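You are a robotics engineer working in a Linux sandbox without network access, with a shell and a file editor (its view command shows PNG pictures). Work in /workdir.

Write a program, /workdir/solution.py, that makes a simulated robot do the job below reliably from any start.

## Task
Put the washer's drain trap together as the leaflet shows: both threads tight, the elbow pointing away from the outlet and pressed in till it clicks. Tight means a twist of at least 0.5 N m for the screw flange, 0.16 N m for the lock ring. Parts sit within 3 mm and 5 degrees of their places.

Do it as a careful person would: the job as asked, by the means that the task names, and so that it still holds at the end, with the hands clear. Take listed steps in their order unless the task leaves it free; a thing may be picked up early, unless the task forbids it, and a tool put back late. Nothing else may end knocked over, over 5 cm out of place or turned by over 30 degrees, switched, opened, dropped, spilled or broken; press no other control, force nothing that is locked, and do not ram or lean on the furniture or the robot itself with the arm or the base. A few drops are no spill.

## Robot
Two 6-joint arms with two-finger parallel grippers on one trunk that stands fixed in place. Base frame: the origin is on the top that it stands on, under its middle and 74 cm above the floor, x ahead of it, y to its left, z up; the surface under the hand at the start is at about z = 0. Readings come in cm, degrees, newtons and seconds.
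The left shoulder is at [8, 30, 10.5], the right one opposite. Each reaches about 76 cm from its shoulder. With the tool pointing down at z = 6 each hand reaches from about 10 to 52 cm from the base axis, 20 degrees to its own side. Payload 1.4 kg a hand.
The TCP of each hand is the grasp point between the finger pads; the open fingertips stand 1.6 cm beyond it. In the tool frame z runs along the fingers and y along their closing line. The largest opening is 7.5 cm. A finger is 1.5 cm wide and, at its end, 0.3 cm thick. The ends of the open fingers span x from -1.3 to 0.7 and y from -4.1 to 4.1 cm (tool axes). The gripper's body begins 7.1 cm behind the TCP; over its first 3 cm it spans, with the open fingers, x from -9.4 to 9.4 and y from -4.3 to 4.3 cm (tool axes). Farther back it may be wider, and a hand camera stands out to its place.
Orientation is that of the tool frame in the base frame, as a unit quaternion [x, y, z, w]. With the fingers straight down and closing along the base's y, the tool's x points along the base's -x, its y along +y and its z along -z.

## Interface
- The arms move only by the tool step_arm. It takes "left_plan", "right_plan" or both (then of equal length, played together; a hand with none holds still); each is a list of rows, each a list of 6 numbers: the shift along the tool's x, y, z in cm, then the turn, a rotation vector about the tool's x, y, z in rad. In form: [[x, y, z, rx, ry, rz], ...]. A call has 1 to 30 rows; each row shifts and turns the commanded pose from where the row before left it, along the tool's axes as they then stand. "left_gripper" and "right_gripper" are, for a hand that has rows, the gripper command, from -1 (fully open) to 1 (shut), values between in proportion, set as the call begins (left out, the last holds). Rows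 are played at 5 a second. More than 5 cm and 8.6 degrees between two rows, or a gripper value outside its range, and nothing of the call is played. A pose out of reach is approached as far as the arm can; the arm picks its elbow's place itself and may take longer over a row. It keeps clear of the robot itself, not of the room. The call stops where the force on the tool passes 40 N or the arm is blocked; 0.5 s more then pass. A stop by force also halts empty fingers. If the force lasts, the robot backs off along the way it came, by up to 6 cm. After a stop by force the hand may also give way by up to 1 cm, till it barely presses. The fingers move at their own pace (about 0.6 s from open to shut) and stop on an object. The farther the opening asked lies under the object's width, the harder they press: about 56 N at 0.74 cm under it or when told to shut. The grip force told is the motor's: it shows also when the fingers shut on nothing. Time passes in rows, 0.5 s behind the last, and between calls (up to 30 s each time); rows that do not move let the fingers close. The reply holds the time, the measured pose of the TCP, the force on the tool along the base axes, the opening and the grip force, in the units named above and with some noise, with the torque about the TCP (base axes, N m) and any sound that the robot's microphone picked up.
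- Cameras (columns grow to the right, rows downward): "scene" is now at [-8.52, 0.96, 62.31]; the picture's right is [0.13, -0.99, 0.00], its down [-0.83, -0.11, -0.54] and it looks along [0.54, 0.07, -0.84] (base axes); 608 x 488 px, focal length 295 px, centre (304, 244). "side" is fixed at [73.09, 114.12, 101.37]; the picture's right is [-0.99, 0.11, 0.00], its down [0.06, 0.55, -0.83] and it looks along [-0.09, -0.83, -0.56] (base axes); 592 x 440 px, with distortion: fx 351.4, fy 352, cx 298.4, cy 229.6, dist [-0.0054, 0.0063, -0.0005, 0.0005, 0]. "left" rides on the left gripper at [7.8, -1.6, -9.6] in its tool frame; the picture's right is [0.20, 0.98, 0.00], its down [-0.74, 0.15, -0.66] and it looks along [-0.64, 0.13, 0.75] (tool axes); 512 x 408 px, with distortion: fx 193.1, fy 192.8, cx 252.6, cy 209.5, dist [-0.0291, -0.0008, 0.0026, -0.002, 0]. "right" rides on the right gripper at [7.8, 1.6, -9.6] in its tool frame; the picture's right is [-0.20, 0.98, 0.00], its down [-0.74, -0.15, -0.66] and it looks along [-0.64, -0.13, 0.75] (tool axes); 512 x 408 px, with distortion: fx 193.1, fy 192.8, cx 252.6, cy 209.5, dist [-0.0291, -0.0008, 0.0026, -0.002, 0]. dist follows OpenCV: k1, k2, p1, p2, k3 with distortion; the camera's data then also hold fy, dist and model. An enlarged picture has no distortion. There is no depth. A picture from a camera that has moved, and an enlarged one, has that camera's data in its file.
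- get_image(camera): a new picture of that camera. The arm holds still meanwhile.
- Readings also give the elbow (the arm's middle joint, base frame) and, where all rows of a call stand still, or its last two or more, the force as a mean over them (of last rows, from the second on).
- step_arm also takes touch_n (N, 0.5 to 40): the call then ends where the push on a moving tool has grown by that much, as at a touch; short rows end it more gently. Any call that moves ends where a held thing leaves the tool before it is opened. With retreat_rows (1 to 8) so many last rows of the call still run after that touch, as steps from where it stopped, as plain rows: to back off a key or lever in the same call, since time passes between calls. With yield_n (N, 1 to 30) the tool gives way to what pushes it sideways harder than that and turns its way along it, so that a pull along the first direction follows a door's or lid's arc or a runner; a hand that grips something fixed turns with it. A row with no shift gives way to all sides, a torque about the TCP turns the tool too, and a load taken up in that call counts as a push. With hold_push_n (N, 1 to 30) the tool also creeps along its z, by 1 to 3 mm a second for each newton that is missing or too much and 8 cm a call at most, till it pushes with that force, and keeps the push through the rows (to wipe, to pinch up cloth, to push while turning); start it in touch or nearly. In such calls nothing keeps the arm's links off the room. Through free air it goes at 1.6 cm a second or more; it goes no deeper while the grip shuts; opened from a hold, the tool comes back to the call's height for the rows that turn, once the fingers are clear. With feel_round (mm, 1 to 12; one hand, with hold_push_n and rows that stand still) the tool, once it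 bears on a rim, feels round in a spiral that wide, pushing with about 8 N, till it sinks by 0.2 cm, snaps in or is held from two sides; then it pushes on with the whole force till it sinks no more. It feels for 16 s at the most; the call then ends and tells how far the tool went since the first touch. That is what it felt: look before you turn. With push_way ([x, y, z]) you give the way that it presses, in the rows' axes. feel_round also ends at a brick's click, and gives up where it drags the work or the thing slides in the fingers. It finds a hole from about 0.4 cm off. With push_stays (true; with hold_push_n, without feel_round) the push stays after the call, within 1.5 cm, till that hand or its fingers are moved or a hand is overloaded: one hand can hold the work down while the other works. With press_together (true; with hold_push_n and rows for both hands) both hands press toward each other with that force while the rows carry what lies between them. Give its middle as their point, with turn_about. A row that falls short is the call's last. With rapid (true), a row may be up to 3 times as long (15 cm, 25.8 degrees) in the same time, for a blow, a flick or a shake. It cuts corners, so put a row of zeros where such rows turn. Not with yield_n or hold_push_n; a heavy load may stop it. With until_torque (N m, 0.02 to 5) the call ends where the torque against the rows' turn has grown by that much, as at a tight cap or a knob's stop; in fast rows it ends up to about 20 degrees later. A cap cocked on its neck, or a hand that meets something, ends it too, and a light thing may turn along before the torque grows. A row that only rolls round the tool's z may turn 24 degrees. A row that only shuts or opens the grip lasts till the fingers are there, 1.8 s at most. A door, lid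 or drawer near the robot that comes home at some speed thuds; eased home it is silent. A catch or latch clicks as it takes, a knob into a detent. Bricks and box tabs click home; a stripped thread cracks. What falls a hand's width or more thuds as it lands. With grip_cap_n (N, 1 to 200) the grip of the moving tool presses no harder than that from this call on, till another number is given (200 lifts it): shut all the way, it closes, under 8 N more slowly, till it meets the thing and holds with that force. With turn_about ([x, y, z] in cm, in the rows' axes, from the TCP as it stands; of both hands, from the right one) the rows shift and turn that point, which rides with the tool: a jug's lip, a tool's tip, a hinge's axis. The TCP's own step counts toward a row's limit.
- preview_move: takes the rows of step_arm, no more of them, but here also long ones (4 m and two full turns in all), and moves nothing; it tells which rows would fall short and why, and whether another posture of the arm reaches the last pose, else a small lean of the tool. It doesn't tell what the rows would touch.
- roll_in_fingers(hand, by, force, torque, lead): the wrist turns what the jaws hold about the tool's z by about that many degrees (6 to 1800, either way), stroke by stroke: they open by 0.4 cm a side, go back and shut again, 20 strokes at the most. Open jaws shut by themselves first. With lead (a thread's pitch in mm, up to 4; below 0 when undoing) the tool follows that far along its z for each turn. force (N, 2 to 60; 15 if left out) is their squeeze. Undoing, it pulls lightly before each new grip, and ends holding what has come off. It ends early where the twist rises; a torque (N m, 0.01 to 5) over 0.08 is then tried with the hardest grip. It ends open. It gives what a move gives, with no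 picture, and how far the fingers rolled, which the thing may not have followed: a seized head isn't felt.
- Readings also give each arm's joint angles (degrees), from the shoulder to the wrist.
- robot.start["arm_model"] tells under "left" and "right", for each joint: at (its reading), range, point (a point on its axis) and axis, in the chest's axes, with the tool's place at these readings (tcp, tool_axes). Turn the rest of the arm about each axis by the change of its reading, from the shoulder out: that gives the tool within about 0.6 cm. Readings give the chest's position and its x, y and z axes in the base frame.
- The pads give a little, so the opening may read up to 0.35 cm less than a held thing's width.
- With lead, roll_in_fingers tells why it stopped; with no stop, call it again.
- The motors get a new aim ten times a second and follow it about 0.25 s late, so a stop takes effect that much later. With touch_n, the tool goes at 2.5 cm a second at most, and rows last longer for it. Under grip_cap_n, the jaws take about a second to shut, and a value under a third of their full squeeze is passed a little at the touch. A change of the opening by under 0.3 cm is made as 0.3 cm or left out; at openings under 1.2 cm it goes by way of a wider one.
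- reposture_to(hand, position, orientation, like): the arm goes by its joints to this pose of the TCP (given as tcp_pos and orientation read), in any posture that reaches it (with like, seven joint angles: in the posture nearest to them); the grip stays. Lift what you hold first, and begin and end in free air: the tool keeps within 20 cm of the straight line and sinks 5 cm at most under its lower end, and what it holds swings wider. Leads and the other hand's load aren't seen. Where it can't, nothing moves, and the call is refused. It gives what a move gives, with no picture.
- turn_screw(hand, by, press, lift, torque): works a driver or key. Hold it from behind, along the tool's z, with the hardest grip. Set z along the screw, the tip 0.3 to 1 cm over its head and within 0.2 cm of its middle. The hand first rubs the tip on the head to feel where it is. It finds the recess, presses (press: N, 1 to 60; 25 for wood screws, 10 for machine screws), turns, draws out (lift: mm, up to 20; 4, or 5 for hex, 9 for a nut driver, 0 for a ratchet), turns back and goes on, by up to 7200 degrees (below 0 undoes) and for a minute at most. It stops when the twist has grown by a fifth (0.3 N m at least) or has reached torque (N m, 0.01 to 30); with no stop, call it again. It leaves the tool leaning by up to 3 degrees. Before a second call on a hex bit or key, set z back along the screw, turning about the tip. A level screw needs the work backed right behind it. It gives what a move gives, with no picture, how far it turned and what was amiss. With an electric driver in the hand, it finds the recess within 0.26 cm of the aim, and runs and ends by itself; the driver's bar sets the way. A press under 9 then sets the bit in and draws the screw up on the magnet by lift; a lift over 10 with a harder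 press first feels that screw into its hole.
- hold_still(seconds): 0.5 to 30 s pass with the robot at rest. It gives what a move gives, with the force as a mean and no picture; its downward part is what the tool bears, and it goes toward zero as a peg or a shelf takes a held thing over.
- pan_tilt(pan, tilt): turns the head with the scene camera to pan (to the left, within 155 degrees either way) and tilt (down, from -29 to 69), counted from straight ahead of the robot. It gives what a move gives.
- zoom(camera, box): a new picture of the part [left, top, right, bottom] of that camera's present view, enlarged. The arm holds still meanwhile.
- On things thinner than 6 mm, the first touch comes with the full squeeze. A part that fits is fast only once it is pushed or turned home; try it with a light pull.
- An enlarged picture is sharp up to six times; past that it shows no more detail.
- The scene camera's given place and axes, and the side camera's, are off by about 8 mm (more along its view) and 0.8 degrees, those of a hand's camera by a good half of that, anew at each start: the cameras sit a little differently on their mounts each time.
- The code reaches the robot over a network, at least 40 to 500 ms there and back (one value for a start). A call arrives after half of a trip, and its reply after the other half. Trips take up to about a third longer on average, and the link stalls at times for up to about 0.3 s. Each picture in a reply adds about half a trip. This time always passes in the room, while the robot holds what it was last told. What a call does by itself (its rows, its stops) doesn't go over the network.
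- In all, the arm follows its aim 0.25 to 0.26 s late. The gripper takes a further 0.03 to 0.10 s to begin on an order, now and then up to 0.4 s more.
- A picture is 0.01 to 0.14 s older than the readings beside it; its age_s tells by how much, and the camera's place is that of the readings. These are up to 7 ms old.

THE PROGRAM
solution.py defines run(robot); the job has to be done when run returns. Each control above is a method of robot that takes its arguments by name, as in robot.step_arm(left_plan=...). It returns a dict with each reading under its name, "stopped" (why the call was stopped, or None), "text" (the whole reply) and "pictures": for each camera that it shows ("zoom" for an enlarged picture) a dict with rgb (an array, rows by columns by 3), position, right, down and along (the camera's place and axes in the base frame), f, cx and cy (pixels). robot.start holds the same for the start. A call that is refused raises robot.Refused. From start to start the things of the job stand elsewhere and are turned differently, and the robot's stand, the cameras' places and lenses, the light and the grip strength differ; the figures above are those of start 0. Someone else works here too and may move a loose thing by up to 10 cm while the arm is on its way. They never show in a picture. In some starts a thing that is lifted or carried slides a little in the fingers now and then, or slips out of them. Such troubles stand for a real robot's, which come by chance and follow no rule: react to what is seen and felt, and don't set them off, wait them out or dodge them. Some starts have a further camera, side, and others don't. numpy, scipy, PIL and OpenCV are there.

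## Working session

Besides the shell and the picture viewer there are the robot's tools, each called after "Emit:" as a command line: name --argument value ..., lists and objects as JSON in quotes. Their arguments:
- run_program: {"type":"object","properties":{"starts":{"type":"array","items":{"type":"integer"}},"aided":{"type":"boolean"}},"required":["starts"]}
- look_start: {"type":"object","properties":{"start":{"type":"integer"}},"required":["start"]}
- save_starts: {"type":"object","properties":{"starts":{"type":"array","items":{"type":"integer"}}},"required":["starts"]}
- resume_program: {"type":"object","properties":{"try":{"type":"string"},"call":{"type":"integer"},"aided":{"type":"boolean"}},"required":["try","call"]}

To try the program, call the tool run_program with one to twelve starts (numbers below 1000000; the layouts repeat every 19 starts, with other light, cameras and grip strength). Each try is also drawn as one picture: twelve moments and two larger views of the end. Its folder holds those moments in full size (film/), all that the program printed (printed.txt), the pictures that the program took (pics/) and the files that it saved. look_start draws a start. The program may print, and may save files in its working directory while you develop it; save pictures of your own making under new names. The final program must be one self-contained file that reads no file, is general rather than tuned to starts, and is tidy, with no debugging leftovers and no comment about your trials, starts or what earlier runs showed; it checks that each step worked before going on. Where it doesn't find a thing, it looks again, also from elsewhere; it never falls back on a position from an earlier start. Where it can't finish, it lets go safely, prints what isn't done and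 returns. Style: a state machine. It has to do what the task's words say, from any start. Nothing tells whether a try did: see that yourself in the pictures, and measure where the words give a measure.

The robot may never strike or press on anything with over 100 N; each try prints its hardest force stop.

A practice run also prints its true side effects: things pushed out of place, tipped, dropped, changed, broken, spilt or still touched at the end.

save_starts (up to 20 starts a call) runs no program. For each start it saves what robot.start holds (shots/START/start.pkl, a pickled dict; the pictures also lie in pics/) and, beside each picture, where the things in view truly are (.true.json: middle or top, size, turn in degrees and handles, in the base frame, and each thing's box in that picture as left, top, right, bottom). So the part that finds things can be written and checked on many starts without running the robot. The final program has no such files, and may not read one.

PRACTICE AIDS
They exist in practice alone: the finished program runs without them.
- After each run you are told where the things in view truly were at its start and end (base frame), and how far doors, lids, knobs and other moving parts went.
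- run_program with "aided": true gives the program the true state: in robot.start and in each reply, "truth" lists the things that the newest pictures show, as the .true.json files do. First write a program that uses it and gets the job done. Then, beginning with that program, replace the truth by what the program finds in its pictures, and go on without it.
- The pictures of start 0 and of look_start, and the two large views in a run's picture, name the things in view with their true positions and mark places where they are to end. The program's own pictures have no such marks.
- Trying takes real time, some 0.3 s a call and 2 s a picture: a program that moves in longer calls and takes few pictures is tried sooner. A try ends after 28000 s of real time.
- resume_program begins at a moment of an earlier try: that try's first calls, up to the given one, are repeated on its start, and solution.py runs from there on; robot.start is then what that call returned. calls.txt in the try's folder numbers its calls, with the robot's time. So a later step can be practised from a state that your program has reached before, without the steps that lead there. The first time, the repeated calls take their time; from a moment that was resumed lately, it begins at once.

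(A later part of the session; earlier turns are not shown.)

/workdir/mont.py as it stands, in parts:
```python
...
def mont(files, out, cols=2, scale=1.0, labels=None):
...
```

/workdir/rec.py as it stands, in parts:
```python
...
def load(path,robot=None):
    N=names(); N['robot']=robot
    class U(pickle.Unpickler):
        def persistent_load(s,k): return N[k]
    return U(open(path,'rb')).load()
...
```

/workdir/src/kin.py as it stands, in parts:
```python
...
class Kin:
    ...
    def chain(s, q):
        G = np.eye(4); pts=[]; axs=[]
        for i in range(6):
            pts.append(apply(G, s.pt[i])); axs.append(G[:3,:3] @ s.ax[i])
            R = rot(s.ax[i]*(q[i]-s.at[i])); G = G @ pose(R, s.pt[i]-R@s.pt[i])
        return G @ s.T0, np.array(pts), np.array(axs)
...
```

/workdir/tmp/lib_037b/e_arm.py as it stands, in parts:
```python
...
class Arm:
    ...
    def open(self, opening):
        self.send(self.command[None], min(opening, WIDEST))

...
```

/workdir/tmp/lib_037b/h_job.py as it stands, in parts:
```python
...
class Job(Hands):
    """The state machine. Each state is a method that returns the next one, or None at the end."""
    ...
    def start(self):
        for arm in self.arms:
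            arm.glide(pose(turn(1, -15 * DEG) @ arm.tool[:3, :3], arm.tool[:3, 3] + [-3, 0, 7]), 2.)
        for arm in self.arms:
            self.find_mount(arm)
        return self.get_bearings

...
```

```bash
cd /workdir && ls shots/3/pics shots/14/pics; cat mont.py
```

```text
shots/14/pics:
000_left.json
000_left.png
000_left.true.json
000_right.json
000_right.png
000_right.true.json
000_scene.json
000_scene.png
000_scene.true.json
000_side.json
000_side.png
000_side.true.json

shots/3/pics:
000_left.json
000_left.png
000_left.true.json
000_right.json
000_right.png
000_right.true.json
000_scene.json
000_scene.png
000_scene.true.json
000_side.json
000_side.png
000_side.true.json
import sys, cv2, numpy as np
def mont(files, out, cols=2, scale=1.0, labels=None):
    ims=[cv2.imread(f) if isinstance(f,str) else f for f in files]
    ims=[cv2.resize(i,None,fx=scale,fy=scale,interpolation=cv2.INTER_AREA if scale<1 else cv2.INTER_CUBIC) for i in ims]
    h=max(i.shape[0] for i in ims); w=max(i.shape[1] for i in ims)
    rows=(len(ims)+cols-1)//cols
    M=np.zeros((rows*h,cols*w,3),np.uint8)
    for k,i in enumerate(ims):
        r,c=divmod(k,cols); M[r*h:r*h+i.shape[0],c*w:c*w+i.shape[1]]=i
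        lab=labels[k] if labels else (files[k].split('/')[-1][:-4] if isinstance(files[k],str) else '')
        cv2.putText(M,lab,(c*w+4,r*h+14),cv2.FONT_HERSHEY_SIMPLEX,0.45,(0,0,0),3)
        cv2.putText(M,lab,(c*w+4,r*h+14),cv2.FONT_HERSHEY_SIMPLEX,0.45,(0,255,255),1)
    cv2.imwrite(out,M)
if __name__=='__main__':
    mont(sys.argv[4:],sys.argv[1],int(sys.argv[2]),float(sys.argv[3]))
```

```bash
cd /workdir && python - <<'E'
import cv2,numpy as np
from mont import mont
ims=[]
for s in (3,9,12,14):
    i=cv2.imread(f'shots/{s}/pics/000_side.png'); ims.append(i[110:330,200:480])
mont(ims,'tmp/m.png',2,2.6,labels=['3','9','12','14'])
E
```

```text
(no output)
```

View /workdir/tmp/m.png

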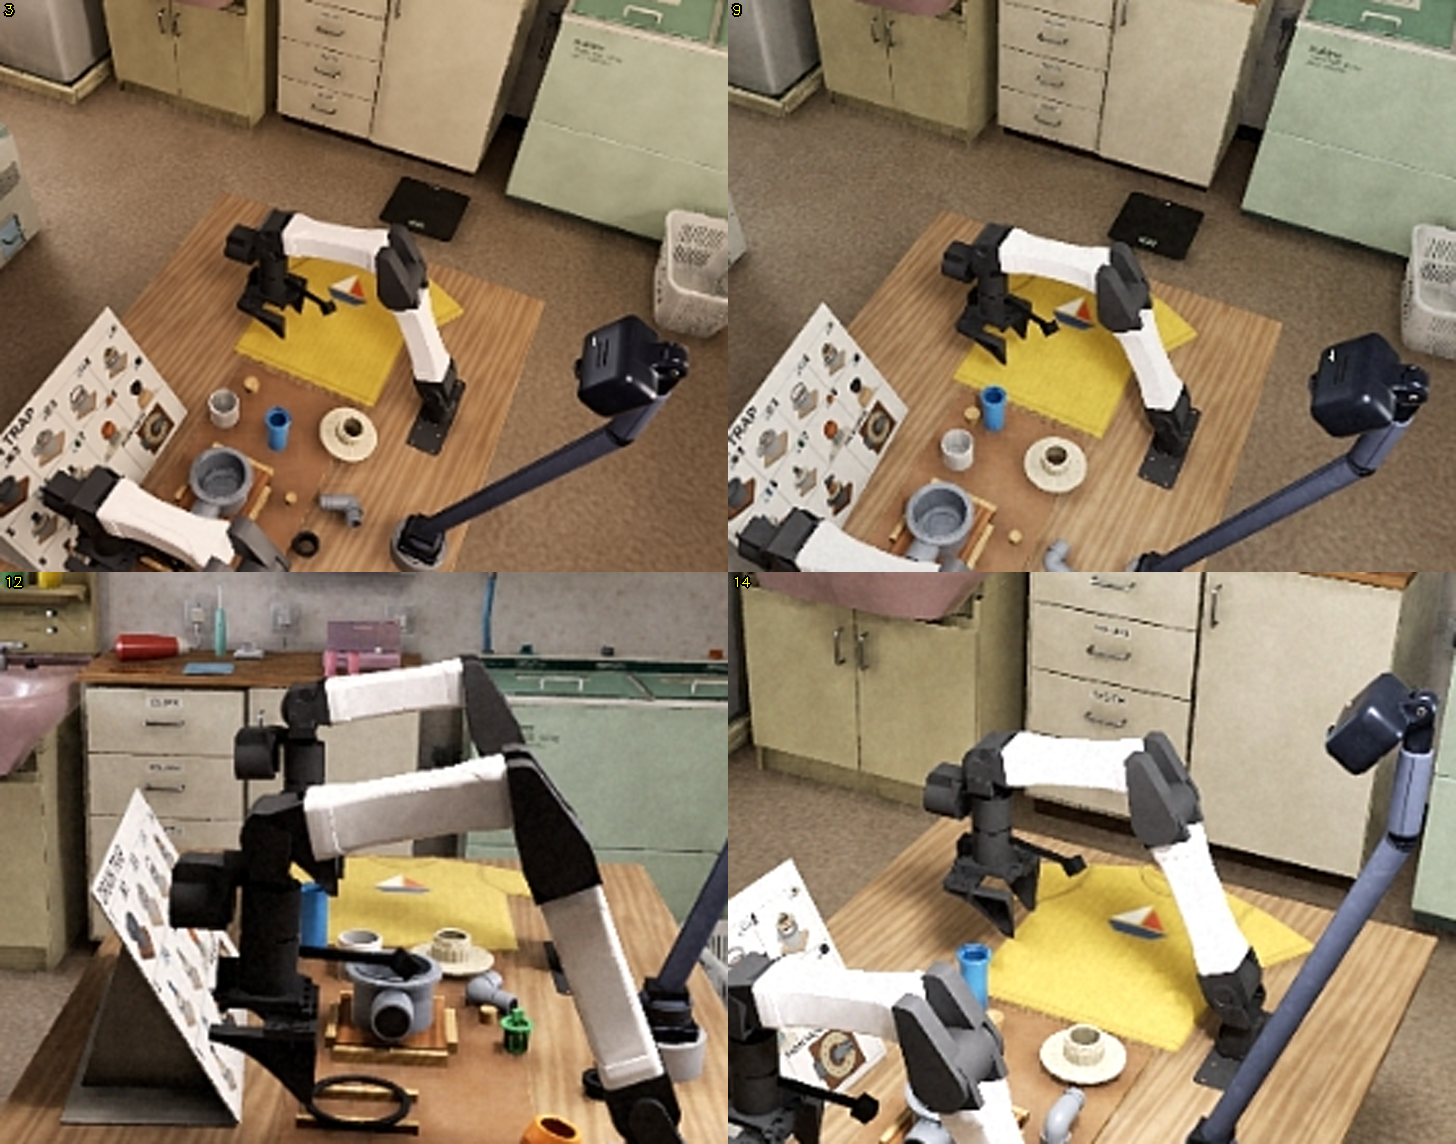

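```bash
cd /workdir && cat runs/037_*/out.txt | grep -a '^  #' | grep -av ' fit ' | sed 's/.*M\[[^]]*\]//' | sed -E 's/-?[0-9]+(\.[0-9]+)?/#/g; s/(#, )+/#, /g' | cut -c1-260 | sort | uniq -c | sort -rn | head -40; python - <<'E'
import sys; sys.path[:0]=['/workdir/lib']
import pickle
from h_job import *
class Rb: start=pickle.load(open('/workdir/shots/1/start.pkl','rb'))
J=Job(Rb); print(J.arms[0].chain.limits/DEG, J.arms[0].chain.lengths)
E
```

```text
   5498  
     89  right hand out of reach, approached as far as the arm can: row # (row #: the arm would meet the other arm; short by # cm and # degrees)
     71  left hand out of reach, approached as far as the arm can: row # (row #: the arm would meet the robot's body; short by # cm and # degrees)
     39  left hand out of reach, approached as far as the arm can: row # (row #: joint # at its end (# is at the shoulder); short by # cm and # degrees)
     20  right hand out of reach, approached as far as the arm can: row # (row #: the arm would meet the robot's body; short by # cm and # degrees)
     16  stopped in row # (right hand): the torque grew by the amount asked; the commanded pose is now the measured one
      6  stopped in row # (left hand): the torque grew by the amount asked; the commanded pose is now the measured one
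      4  stopped in row # (right hand): the held thing left the tool; the commanded pose is now the measured one
      4  stopped in row # (left hand): the force on the tool passed its limit at # N (the readings are from after the stop) (hand on the robot's body); the commanded pose is now the measured one
      4  heard: snap
      3  stopped in row # (left hand): the arm was blocked (arm near the robot's body); the commanded pose is now the measured one
      3  left hand out of reach, approached as far as the arm can: row # (row #: the arm would meet the other arm; short by # cm and # degrees)
      2  right hand out of reach, approached as far as the arm can: row # (row #: joint # at its end (# is at the shoulder); short by # cm and # degrees)
[[-130.          130.        ]
 [ -55.          117.99657773]
 [ -11.75099325  161.24900675]
 [ -74.2414754   101.7585246 ]
 [ -88.00254275   87.99745725]
 [-117.99432606  118.00567394]] [26.40656547 25.22611544  7.40101179]
```

```bash
cd /workdir && cat sh.sh show.sh; cat rec.py; cat build.py; cat tmp/ins.py; ls runs/037_start22 | grep ck_ | tr '\n' ' '
```

```text
#!/bin/bash
# sh.sh RUN FROM TO [width]
awk -v f=$2 -v t=$3 '{n=$0; if (n !~ /#/) n=last; else {sub(/^[^#]*#/,"",n); n+=0}; last=n; if (n>=f && n<=t) print}' runs/$1/out.txt | grep -v 'fit station' | sed -E 's/\{.grip_cap_n.: ([0-9]+)\}/cap\1/; s/  +/ /g; s/\[ /[/g; s/ from\([^)]*\)//' | cut -c1-${4:-170}
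#!/bin/bash
# show.sh RUN [from] : condensed log (drops single settle steps and station fits)
grep -v 'fit station' runs/$1/out.txt | awk -v f=${2:-0} '{n=$0; sub(/^[^#]*#/,"",n); n+=0; if (n>=f || n==0) print}' | awk '{ if ($0 ~ / n1  tool/ && $0 !~ /\] [a-z]/) {c++; last=$0} else { if (c) print last " (x" c ")"; c=0; print } }' | cut -c1-${3:-210}
"dev: records calls; replays them offline"
import pickle,copy
class Rec:
    def __init__(s,robot):
        s.r=robot; s.start=robot.start; s.Refused=robot.Refused; s.i=0; s.f=open('log.pkl','wb'); s.truth={}; s.put(('start',{},robot.start))
    def put(s,e):
        pickle.dump(e,s.f); s.f.flush()
        if isinstance(e[2],dict):
            for t in e[2].get('truth') or []: s.truth[t['name']]=t
    def __getattr__(s,n):
        f=getattr(s.r,n)
        def g(**k):
            try: r=f(**k)
            except s.Refused as x: s.put((n,k,str(x))); s.i+=1; raise
            s.i+=1; s.put((n,k,r)); return r
        return g
    def save(s): s.f.close()
def entries(path):
    with open(path,'rb') as f:
        while True:
            try: e=pickle.load(f)
            except EOFError: return
            if isinstance(e,list): yield from e
            else: yield e
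class Replay:
    class Refused(Exception): pass
    def __init__(s,path,skip=0):
        s.log=entries(path); s.start=next(s.log)[2]; s.i=0
        for _ in range(skip): s.start=next(s.log)[2]
    def __getattr__(s,n):
        def g(**k):
            s.i+=1; e=next(s.log); assert e[0]==n,(s.i,e[0],n)
            if isinstance(e[2],str): raise s.Refused(e[2])
            return e[2]
        return g
def names():
    import d_things,f_scene
    return {k:v for m in (d_things,f_scene) for k,v in vars(m).items() if isinstance(v,d_things.Shape)}
def dump(obj,path,robot=None):
    N={id(v):k for k,v in names().items()}; N[id(robot)]='robot'
    class P(pickle.Pickler):
        def persistent_id(s,o): return N.get(id(o)) if o is not None else None
    with open(path,'wb') as f: P(f).dump(obj)
def load(path,robot=None):
    N=names(); N['robot']=robot
    class U(pickle.Unpickler):
        def persistent_load(s,k): return N[k]
    return U(open(path,'rb')).load()
TRUE={'cup':'water seal cup','gasket':'flange gasket','flange':'screw flange','pipe':'odour pipe','basket':'lint basket','lock ring':'lock ring','bush':'rubber bush','elbow':'hose elbow'}
"concatenates lib/ into one file"
import glob,re,sys
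HEAD='''"""Puts a washer's drain trap together with two soft arms.

The hands' cameras find the pot, calibrate the arms against it and find the parts by fitting edge models. A state
machine then takes each part in the leaflet's order, lines it up by sight, builds it in and checks how it sits.
"""
'''
parts=[re.sub(r'^from [a-h]_\w+ import \*\n+','',open(f).read()).strip('\n') for f in sorted(glob.glob('/workdir/lib/[a-h]_*.py'))]
text=HEAD+'\n\n\n'.join(parts)+'\n'
open(sys.argv[1] if len(sys.argv)>1 else '/workdir/tmp/final.py','w').write(text)
print(text.count('\n'),'lines; too long:',[i+1 for i,l in enumerate(text.split('\n')) if len(l)>120])
import re,sys,glob
import numpy as np
part=sys.argv[1]; nm={'lockring':'lock ring'}.get(part,part)
for d in sorted(sum([glob.glob('runs/%s_start*'%r) for r in sys.argv[2:]],[])):
    L=open(d+'/out.txt').read().split('\n'); fit=None; tool=None; cur=None
    for l in L:
        m=re.search(r'#(\d+) fit %s v(\d) s([\d.]+).*?\(([-\d.]+) ([-\d.]+) ([-\d.]+) t([\d.]+)@(-?\d+)'%nm,l)
        if m:
            f=(int(m[1]),*map(float,m.groups()[3:7]))
            if cur is not None and (not cur['fits'] or cur['fits'][-1][0]!=f[0]): cur['fits'].append(f); cur['tools'].append(tool)
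            fit=f
        m=re.search(r'#\d+ ([lr]) n\d+ .*tool\(([-\d.]+) ([-\d.]+) ([-\d.]+) t([\d.]+)@(-?\d+).*F\[([^\]]*)\]',l)
        if m: tool=(m[1],*map(float,m.groups()[1:6]),float(m[7].split()[2]))
        if l.startswith('=='):
            if cur is not None:
                ok='let_go' in l; t0=cur['tool']
                print(d[-2:],cur['n'],t0[0],'OK ' if ok else 'NO ','p%.0f@%.0f'%(180-t0[4],t0[5]),'(%.2f %.2f %.2f t%.1f)'%cur['fit'][1:],' '.join('>(%.2f %.2f %.2f t%.1f|dp%.1f F%.0f)'%(*f[1:],t0[4]-t[4],t[6]) for f,t in list(zip(cur['fits'],cur['tools']))[:3]))
                cur=None
            if ' %s insert'%part in l: cur=dict(n=l.split()[1],fit=fit,tool=tool,fits=[],tools=[])
ck_0000_cup_start.pkl ck_0010_cup_get_bearings.pkl ck_0043_cup_take_stock.pkl ck_0075_cup_pick.pkl ck_0090_cup_carry.pkl ck_0097_cup_align.pkl ck_0100_cup_insert.pkl ck_0109_cup_let_go.pkl ck_0111_cup_withdraw.pkl ck_0112_cup_check.pkl ck_0114_cup_next_part.pkl ck_0114_gasket_pick.pkl ck_0135_gasket_carry.pkl ck_0141_gasket_align.pkl ck_0150_gasket_insert.pkl ck_0153_gasket_let_go.pkl ck_0155_gasket_withdraw.pkl ck_0156_gasket_check.pkl ck_0158_flange_pick.pkl ck_0158_gasket_next_part.pkl ck_0172_flange_carry.pkl ck_0178_flange_align.pkl ck_0197_flange_insert.pkl ck_0200_flange_let_go.pkl ck_0202_flange_withdraw.pkl ck_0203_flange_check.pkl ck_0205_flange_reach_round.pkl ck_0210_flange_screw.pkl ck_0219_flange_screw.pkl ck_0229_flange_screw.pkl ck_0235_flange_screw.pkl ck_0241_flange_screw.pkl ck_0247_flange_screw.pkl ck_0253_flange_screw.pkl ck_0256_flange_tighten.pkl ck_0264_flange_withdraw.pkl ck_0265_flange_check.pkl ck_0268_flange_next_part.pkl ck_0268_pipe_pick.pkl ck_0287_pipe_carry.pkl ck_0294_pipe_align.pkl ck_0317_pipe_insert.pkl ck_0326_pipe_let_go.pkl ck_0328_pipe_withdraw.pkl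 ck_0329_pipe_check.pkl ck_0331_basket_pick.pkl ck_0331_pipe_next_part.pkl ck_0354_basket_recover.pkl ck_0357_basket_find_again.pkl ck_0363_basket_pick.pkl ck_0387_basket_recover.pkl ck_0390_basket_find_again.pkl ck_0396_basket_pick.pkl ck_0420_basket_recover.pkl ck_0423_basket_find_again.pkl ck_0429_basket_pick.pkl ck_0451_basket_recover.pkl ck_0454_basket_find_again.pkl ck_0460_basket_pick.pkl ck_0483_basket_recover.pkl ck_0486_basket_find_again.pkl ck_0492_basket_pick.pkl ck_0517_basket_recover.pkl ck_0520_basket_find_again.pkl ck_0527_basket_pick.pkl ck_0550_basket_recover.pkl ck_0553_basket_find_again.pkl ck_0559_basket_pick.pkl ck_0582_basket_recover.pkl ck_0585_basket_find_again.pkl ck_0592_basket_pick.pkl ck_0615_basket_recover.pkl ck_0618_basket_find_again.pkl ck_0623_basket_pick.pkl ck_0645_basket_recover.pkl ck_0648_basket_find_again.pkl ck_0655_basket_pick.pkl ck_0678_basket_recover.pkl ck_0681_basket_find_again.pkl ck_0686_basket_pick.pkl ck_0709_basket_recover.pkl ck_0712_basket_find_again.pkl ck_0719_basket_pick.pkl ck_0742_basket_give_up.pkl ck_0745_basket_finish.pkl 
```

```bash
cd /workdir && for d in runs/037_*; do awk -v d=${d##*start} '/^==/{s=$3" "$4} /would meet|at its end|left the tool/{k=($0~/other arm/)?"other":($0~/body/)?"body":($0~/left the tool/)?"slip":"end"; c[s" "k]++} END{for(x in c) print d, x, c[x]}' $d/out.txt; done; grep -a -B3 -A3 'left the tool' runs/037_start2[01]/out.txt runs/037_start26/out.txt runs/037_start33/out.txt | cut -c1-230 | head -40
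```

```text
21 gasket check other 1
21 elbow carry slip 1
22 basket pick body 20
22 basket recover end 11
22 basket give_up end 1
22 basket pick end 27
26 gasket check other 1
27 flange carry slip 1
27 flange recover slip 1
27 flange recover end 2
27 flange pick body 18
28 basket pick other 87
28 flange check other 1
28 pipe pick slip 1
31 lockring pick other 1
31 lockring pick body 2
32 elbow pick body 7
34 flange check other 1
34 lockring pick body 44
runs/037_start21/out.txt-  #738 fit elbow v1 s0.23 e-3 sh0.95 (-18.42 -6.98 6.77 t102.7@-171 y-91) c[-20.9   -9.5    5.76] from(-18.68 -7.24 6.99 t98.1@-164 y-74) TRUE [-20.8  -9.9   4.3] t76 y-75.0
runs/037_start21/out.txt-  #738 fit elbow v1 s0.51 e32 sh0.91 (-18.58 -7.76 2.43 t74.3@-174 y-53) c[-20.95  -9.87   4.29] from(-18.68 -7.24 6.99 t98.1@-164 y-74) TRUE [-20.8  -9.9   4.3] t76 y-75.0
runs/037_start21/out.txt-== #738 elbow carry cpu151 wall2242 t1142
runs/037_start21/out.txt:  #739 r n9  tool(-19.64 -9.51 17.27 t141.3@61 y174) w0.00 g17 F[ 0.4 -0.4 -1.6] M[ 0.04  0.09 -0.02] stopped in row 9 (right hand): the held thing left the tool; the commanded pose is now the measured one
runs/037_start21/out.txt-PRINT Setback: the right arm was stopped on its way.
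runs/037_start21/out.txt-   at take:166 < travel:159 < carry:122
runs/037_start21/out.txt-== #739 elbow recover cpu152 wall2251 t1148
```

```bash
cd /workdir && ./sh.sh 037_start21 722 760 200 | grep -v ' n1 tool' | head -50; grep -a -B2 -A2 'would meet' runs/037_start21/out.txt runs/037_start34/out.txt | grep -a -A2 -B2 other | cut -c1-330
```

```text
 #722 fit bush v2 s0.59 e56 sh0.91 (0.01 0.05 14.99 t0.3@38 y-30) c[0.01 0.05 16.09] TRUE [0.1 0. 16.1] t0 y-154.0
== #722 bush next_part cpu147 wall2215 t1119
== #722 elbow pick cpu147 wall2215 t1119
 #723 l n13 tool(-12.17 38.61 28.57 t137.3@19 y23) w7.48 g0 F[0.5 -0.2 2.3] M[0.05 -0.11 -0.09] 
 #724 r n17 tool(-22.39 -11.70 12.02 t163.0@100 y-88) w1.60 g0 F[0.3 1.6 1. ] M[-0.03 -0.1 0.03] 
 #725 fit elbow v1 s0.38 e15 sh0.96 (-18.68 -7.38 2.20 t97.0@-163 y-71) c[-20.91 -10.29 1.91] TRUE [-20.9 -10.3 1.7] t97 y-74.0
 #726 r n7 open4.7 tool(-22.03 -11.48 5.92 t162.4@100 y-87) w4.72 g0 F[0.2 2.4 1.7] M[-0.13 0.01 -0.04] 
 #727 fit elbow v1 s0.40 e18 sh1.00 (-18.73 -7.39 2.15 t97.2@-164 y-74) c[-21.01 -10.25 1.79] TRUE [-20.9 -10.3 1.7] t97 y-74.0
 #728 r n3 tool(-22.03 -11.52 4.33 t160.7@99 y-89) w4.72 g0 F[-1. 1.3 2.9] M[-0.11 0.06 -0.05] 
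 #731 r n3 tool(-21.99 -11.57 3.11 t160.5@98 y-89) w4.72 g0 F[0.2 0.1 1.7] M[-0.13 0.07 -0.05] 
 #733 r n4 open0.0 cap40 tool(-22.18 -11.55 2.59 t160.4@99 y-88) w3.00 g41 F[0.2 0. 1.5] M[-0.04 0.01 -0.02] 
 #734 r n6 tool(-22.03 -11.42 6.23 t160.1@97 y-92) w2.78 g30 F[1.2 0. -2.8] M[0.05 -0.02 0.01] 
 #735 fit elbow v1 s0.14 e-13 sh0.89 (-18.40 -7.09 5.89 t99.0@-166 y-77) c[-20.73 -9.88 5.37] TRUE [-20.8 -10. 3.2] t75 y-75.0
 #735 fit elbow v1 s0.17 e-9 sh0.77 (-18.26 -5.89 6.05 t99.5@-170 y-75) c[-20.8 -8.52 5.72] TRUE [-20.8 -10. 3.2] t75 y-75.0
PRINT Setback: the elbow is not in the fingers.
 at feel:277 < pick:109
== #735 elbow recover cpu149 wall2235 t1139
 #737 r n2 tool(-22.11 -11.43 7.34 t159.9@97 y-93) w2.76 g40 F[-0.3 -1.4 -2.7] M[0.01 -0.03 -0.01] 
 #738 fit elbow v1 s0.23 e-3 sh0.95 (-18.42 -6.98 6.77 t102.7@-171 y-91) c[-20.9 -9.5 5.76] TRUE [-20.8 -9.9 4.3] t76 y-75.0
 #738 fit elbow v1 s0.51 e32 sh0.91 (-18.58 -7.76 2.43 t74.3@-174 y-53) c[-20.95 -9.87 4.29] TRUE [-20.8 -9.9 4.3] t76 y-75.0
== #738 elbow carry cpu151 wall2242 t1142
 #739 r n9 tool(-19.64 -9.51 17.27 t141.3@61 y174) w0.00 g17 F[0.4 -0.4 -1.6] M[0.04 0.09 -0.02] stopped in row 9 (right hand): the held thing left the tool; the commanded pose is now the measured one
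PRINT Setback: the right arm was stopped on its way.
 at take:166 < travel:159 < carry:122
== #739 elbow recover cpu152 wall2251 t1148
 #741 r n1 open1.0 tool(-19.63 -9.49 17.22 t141.4@61 y174) w1.00 g0 F[-0.6 -0.4 -1.2] M[0.02 -0.02 -0.01] 
 #742 r n6 tool(-21.51 -10.64 20.71 t140.7@60 y172) w1.00 g0 F[0.4 0.4 -2.5] M[-0.02 -0.06 -0.03] 
== #742 elbow find_again cpu152 wall2253 t1152
 #744 r n5 tool(-20.24 -12.96 16.19 t161.4@84 y-167) w1.00 g0 F[-2.9 0.8 -3.1] M[0.07 0. -0.01] 
 #746 l n15 tool(-21.09 8.05 16.72 t163.2@-112 y-156) w7.48 g0 F[-0.4 2.5 -0.5] M[0.07 -0.04 0.06] 
 #747 fit elbow v1 s0.21 e-5 sh1.00 (-21.71 3.29 0.04 t5.1@-66 y114) c[-22.47 4.99 3.21] TRUE [-23. 3.1 1.7] t97 y128.0
 #747 fit elbow v1 s0.43 e24 sh1.00 (-23.99 -0.41 2.04 t95.4@38 y130) c[-22.97 3.11 1.81] TRUE [-23. 3.1 1.7] t97 y128.0
 #747 fit elbow v1 s0.21 e-5 sh1.00 (-23.95 6.33 1.23 t78.2@-42 y-135) c[-23.22 2.81 1.96] TRUE [-23. 3.1 1.7] t97 y128.0
== #747 elbow pick cpu156 wall2264 t1158
 #748 l n15 tool(-12.09 38.70 29.49 t135.2@19 y23) w7.48 g0 F[0.1 -1.6 2.6] M[0.04 -0.08 -0.08] 
 #749 r n21 tool(-21.65 5.00 11.99 t174.4@-162 y-90) w1.00 g0 F[-0.5 -5.4 -3.1] M[0.05 0.06 -0.08] 
 #750 fit elbow v1 s0.41 e20 sh1.00 (-24.05 -0.30 2.32 t97.4@38 y129) c[-23.02 3.21 1.96] TRUE [-23. 3.1 1.7] t97 y128.0
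 #751 r n7 open4.7 tool(-21.73 5.12 5.86 t173.0@-148 y-63) w4.70 g0 F[1.2 -0.8 1.2] M[-0.06 -0.07 0. ] 
 #752 fit elbow v1 s0.36 e13 sh1.00 (-24.04 -0.24 2.40 t97.3@37 y128) c[-22.98 3.25 2.05] TRUE [-23. 3.1 1.7] t97 y128.0
 #753 r n3 tool(-21.92 5.12 4.69 t173.0@-152 y-71) w4.70 g0 F[0.6 -0.5 2.1] M[-0.06 -0.06 0.04] 
 #755 r n3 tool(-22.08 5.01 3.63 t173.1@-153 y-72) w4.70 g0 F[1.1 -0.6 2.2] M[-0.06 0.03 0.05] 
 #757 r n4 open0.0 cap40 tool(-22.16 4.76 2.93 t172.3@-146 y-60) w3.02 g37 F[-0.6 -0.1 1.7] M[0. 0.04 0.01] 
 #758 r n6 tool(-22.15 4.72 6.27 t172.2@-146 y-59) w3.02 g37 F[-0.7 0.3 -3.4] M[0.02 -0.01 -0.06] 
 #759 fit elbow v1 s0.37 e16 sh0.95 (-24.06 -0.31 5.81 t97.6@38 y128) c[-23.03 3.19 5.43] TRUE [-23. 3.1 5.2] t97 y128.0
== #759 elbow carry cpu157 wall2284 t1180
 #760 r n7 tool(-17.64 7.34 15.10 t153.3@117 y107) w3.02 g37 F[-0.6 -0.3 -2.8] M[-0.11 0.02 -0.07] 
runs/037_start21/out.txt-  #199 r n4 open7.5  tool(6.88 -1.90 14.22 t154.1@78 y75) w7.50 g0 F[-6.6 -3.7 -3.1] M[ 0.   -0.11 -0.02] 
runs/037_start21/out.txt-== #199 gasket check cpu63 wall485 t316
runs/037_start21/out.txt:  #200 l n21  tool(-7.36 0.55 20.66 t140.4@4 y-14) w1.50 g0 F[-0.9  6.4 -3.5] M[ 0.06  0.12 -0.06] left hand out of reach, approached as far as the arm can: row 21 (row 21: the arm would meet the other arm; short by 3.2 cm and 2.0 degrees)
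runs/037_start21/out.txt-  #201 fit station v1 s0.62 e145 sh0.47 (0.10 0.46 0.07 t0.3@-92 y-0) c from(0.00 0.00 0.00 t0.0@0 y0) 
runs/037_start21/out.txt-  #202 fit station v1 s0.58 e136 sh0.59 (0.16 0.03 0.13 t0.7@-156 y1) c from(0.00 0.00 0.00 t0.0@0 y0) 
--
runs/037_start34/out.txt-  #244 r n8  tool(-0.68 0.52 17.91 t157.4@-18 y-18) w7.46 g0 F[-4.4 -5.6 -4.2] M[0.06 0.03 0.02] 
runs/037_start34/out.txt-== #244 flange check cpu67 wall781 t442
runs/037_start34/out.txt:  #245 l n20  tool(5.40 13.04 23.17 t138.7@-75 y-35) w1.54 g0 F[-4.8  2.  -3.8] M[0.06 0.09 0.05] left hand out of reach, approached as far as the arm can: row 21 (row 21: the arm would meet the other arm; short by 1.5 cm and 4.0 degrees)
runs/037_start34/out.txt-  #246 fit station v1 s0.61 e91 sh0.33 (-0.16 0.18 0.06 t0.6@3 y0) c from(0.00 0.00 0.00 t0.0@0 y0) 
runs/037_start34/out.txt-  #247 fit station v1 s0.72 e88 sh0.25 (0.19 0.11 -0.04 t0.4@-176 y-0) c from(0.00 0.00 0.00 t0.0@0 y0) 
```

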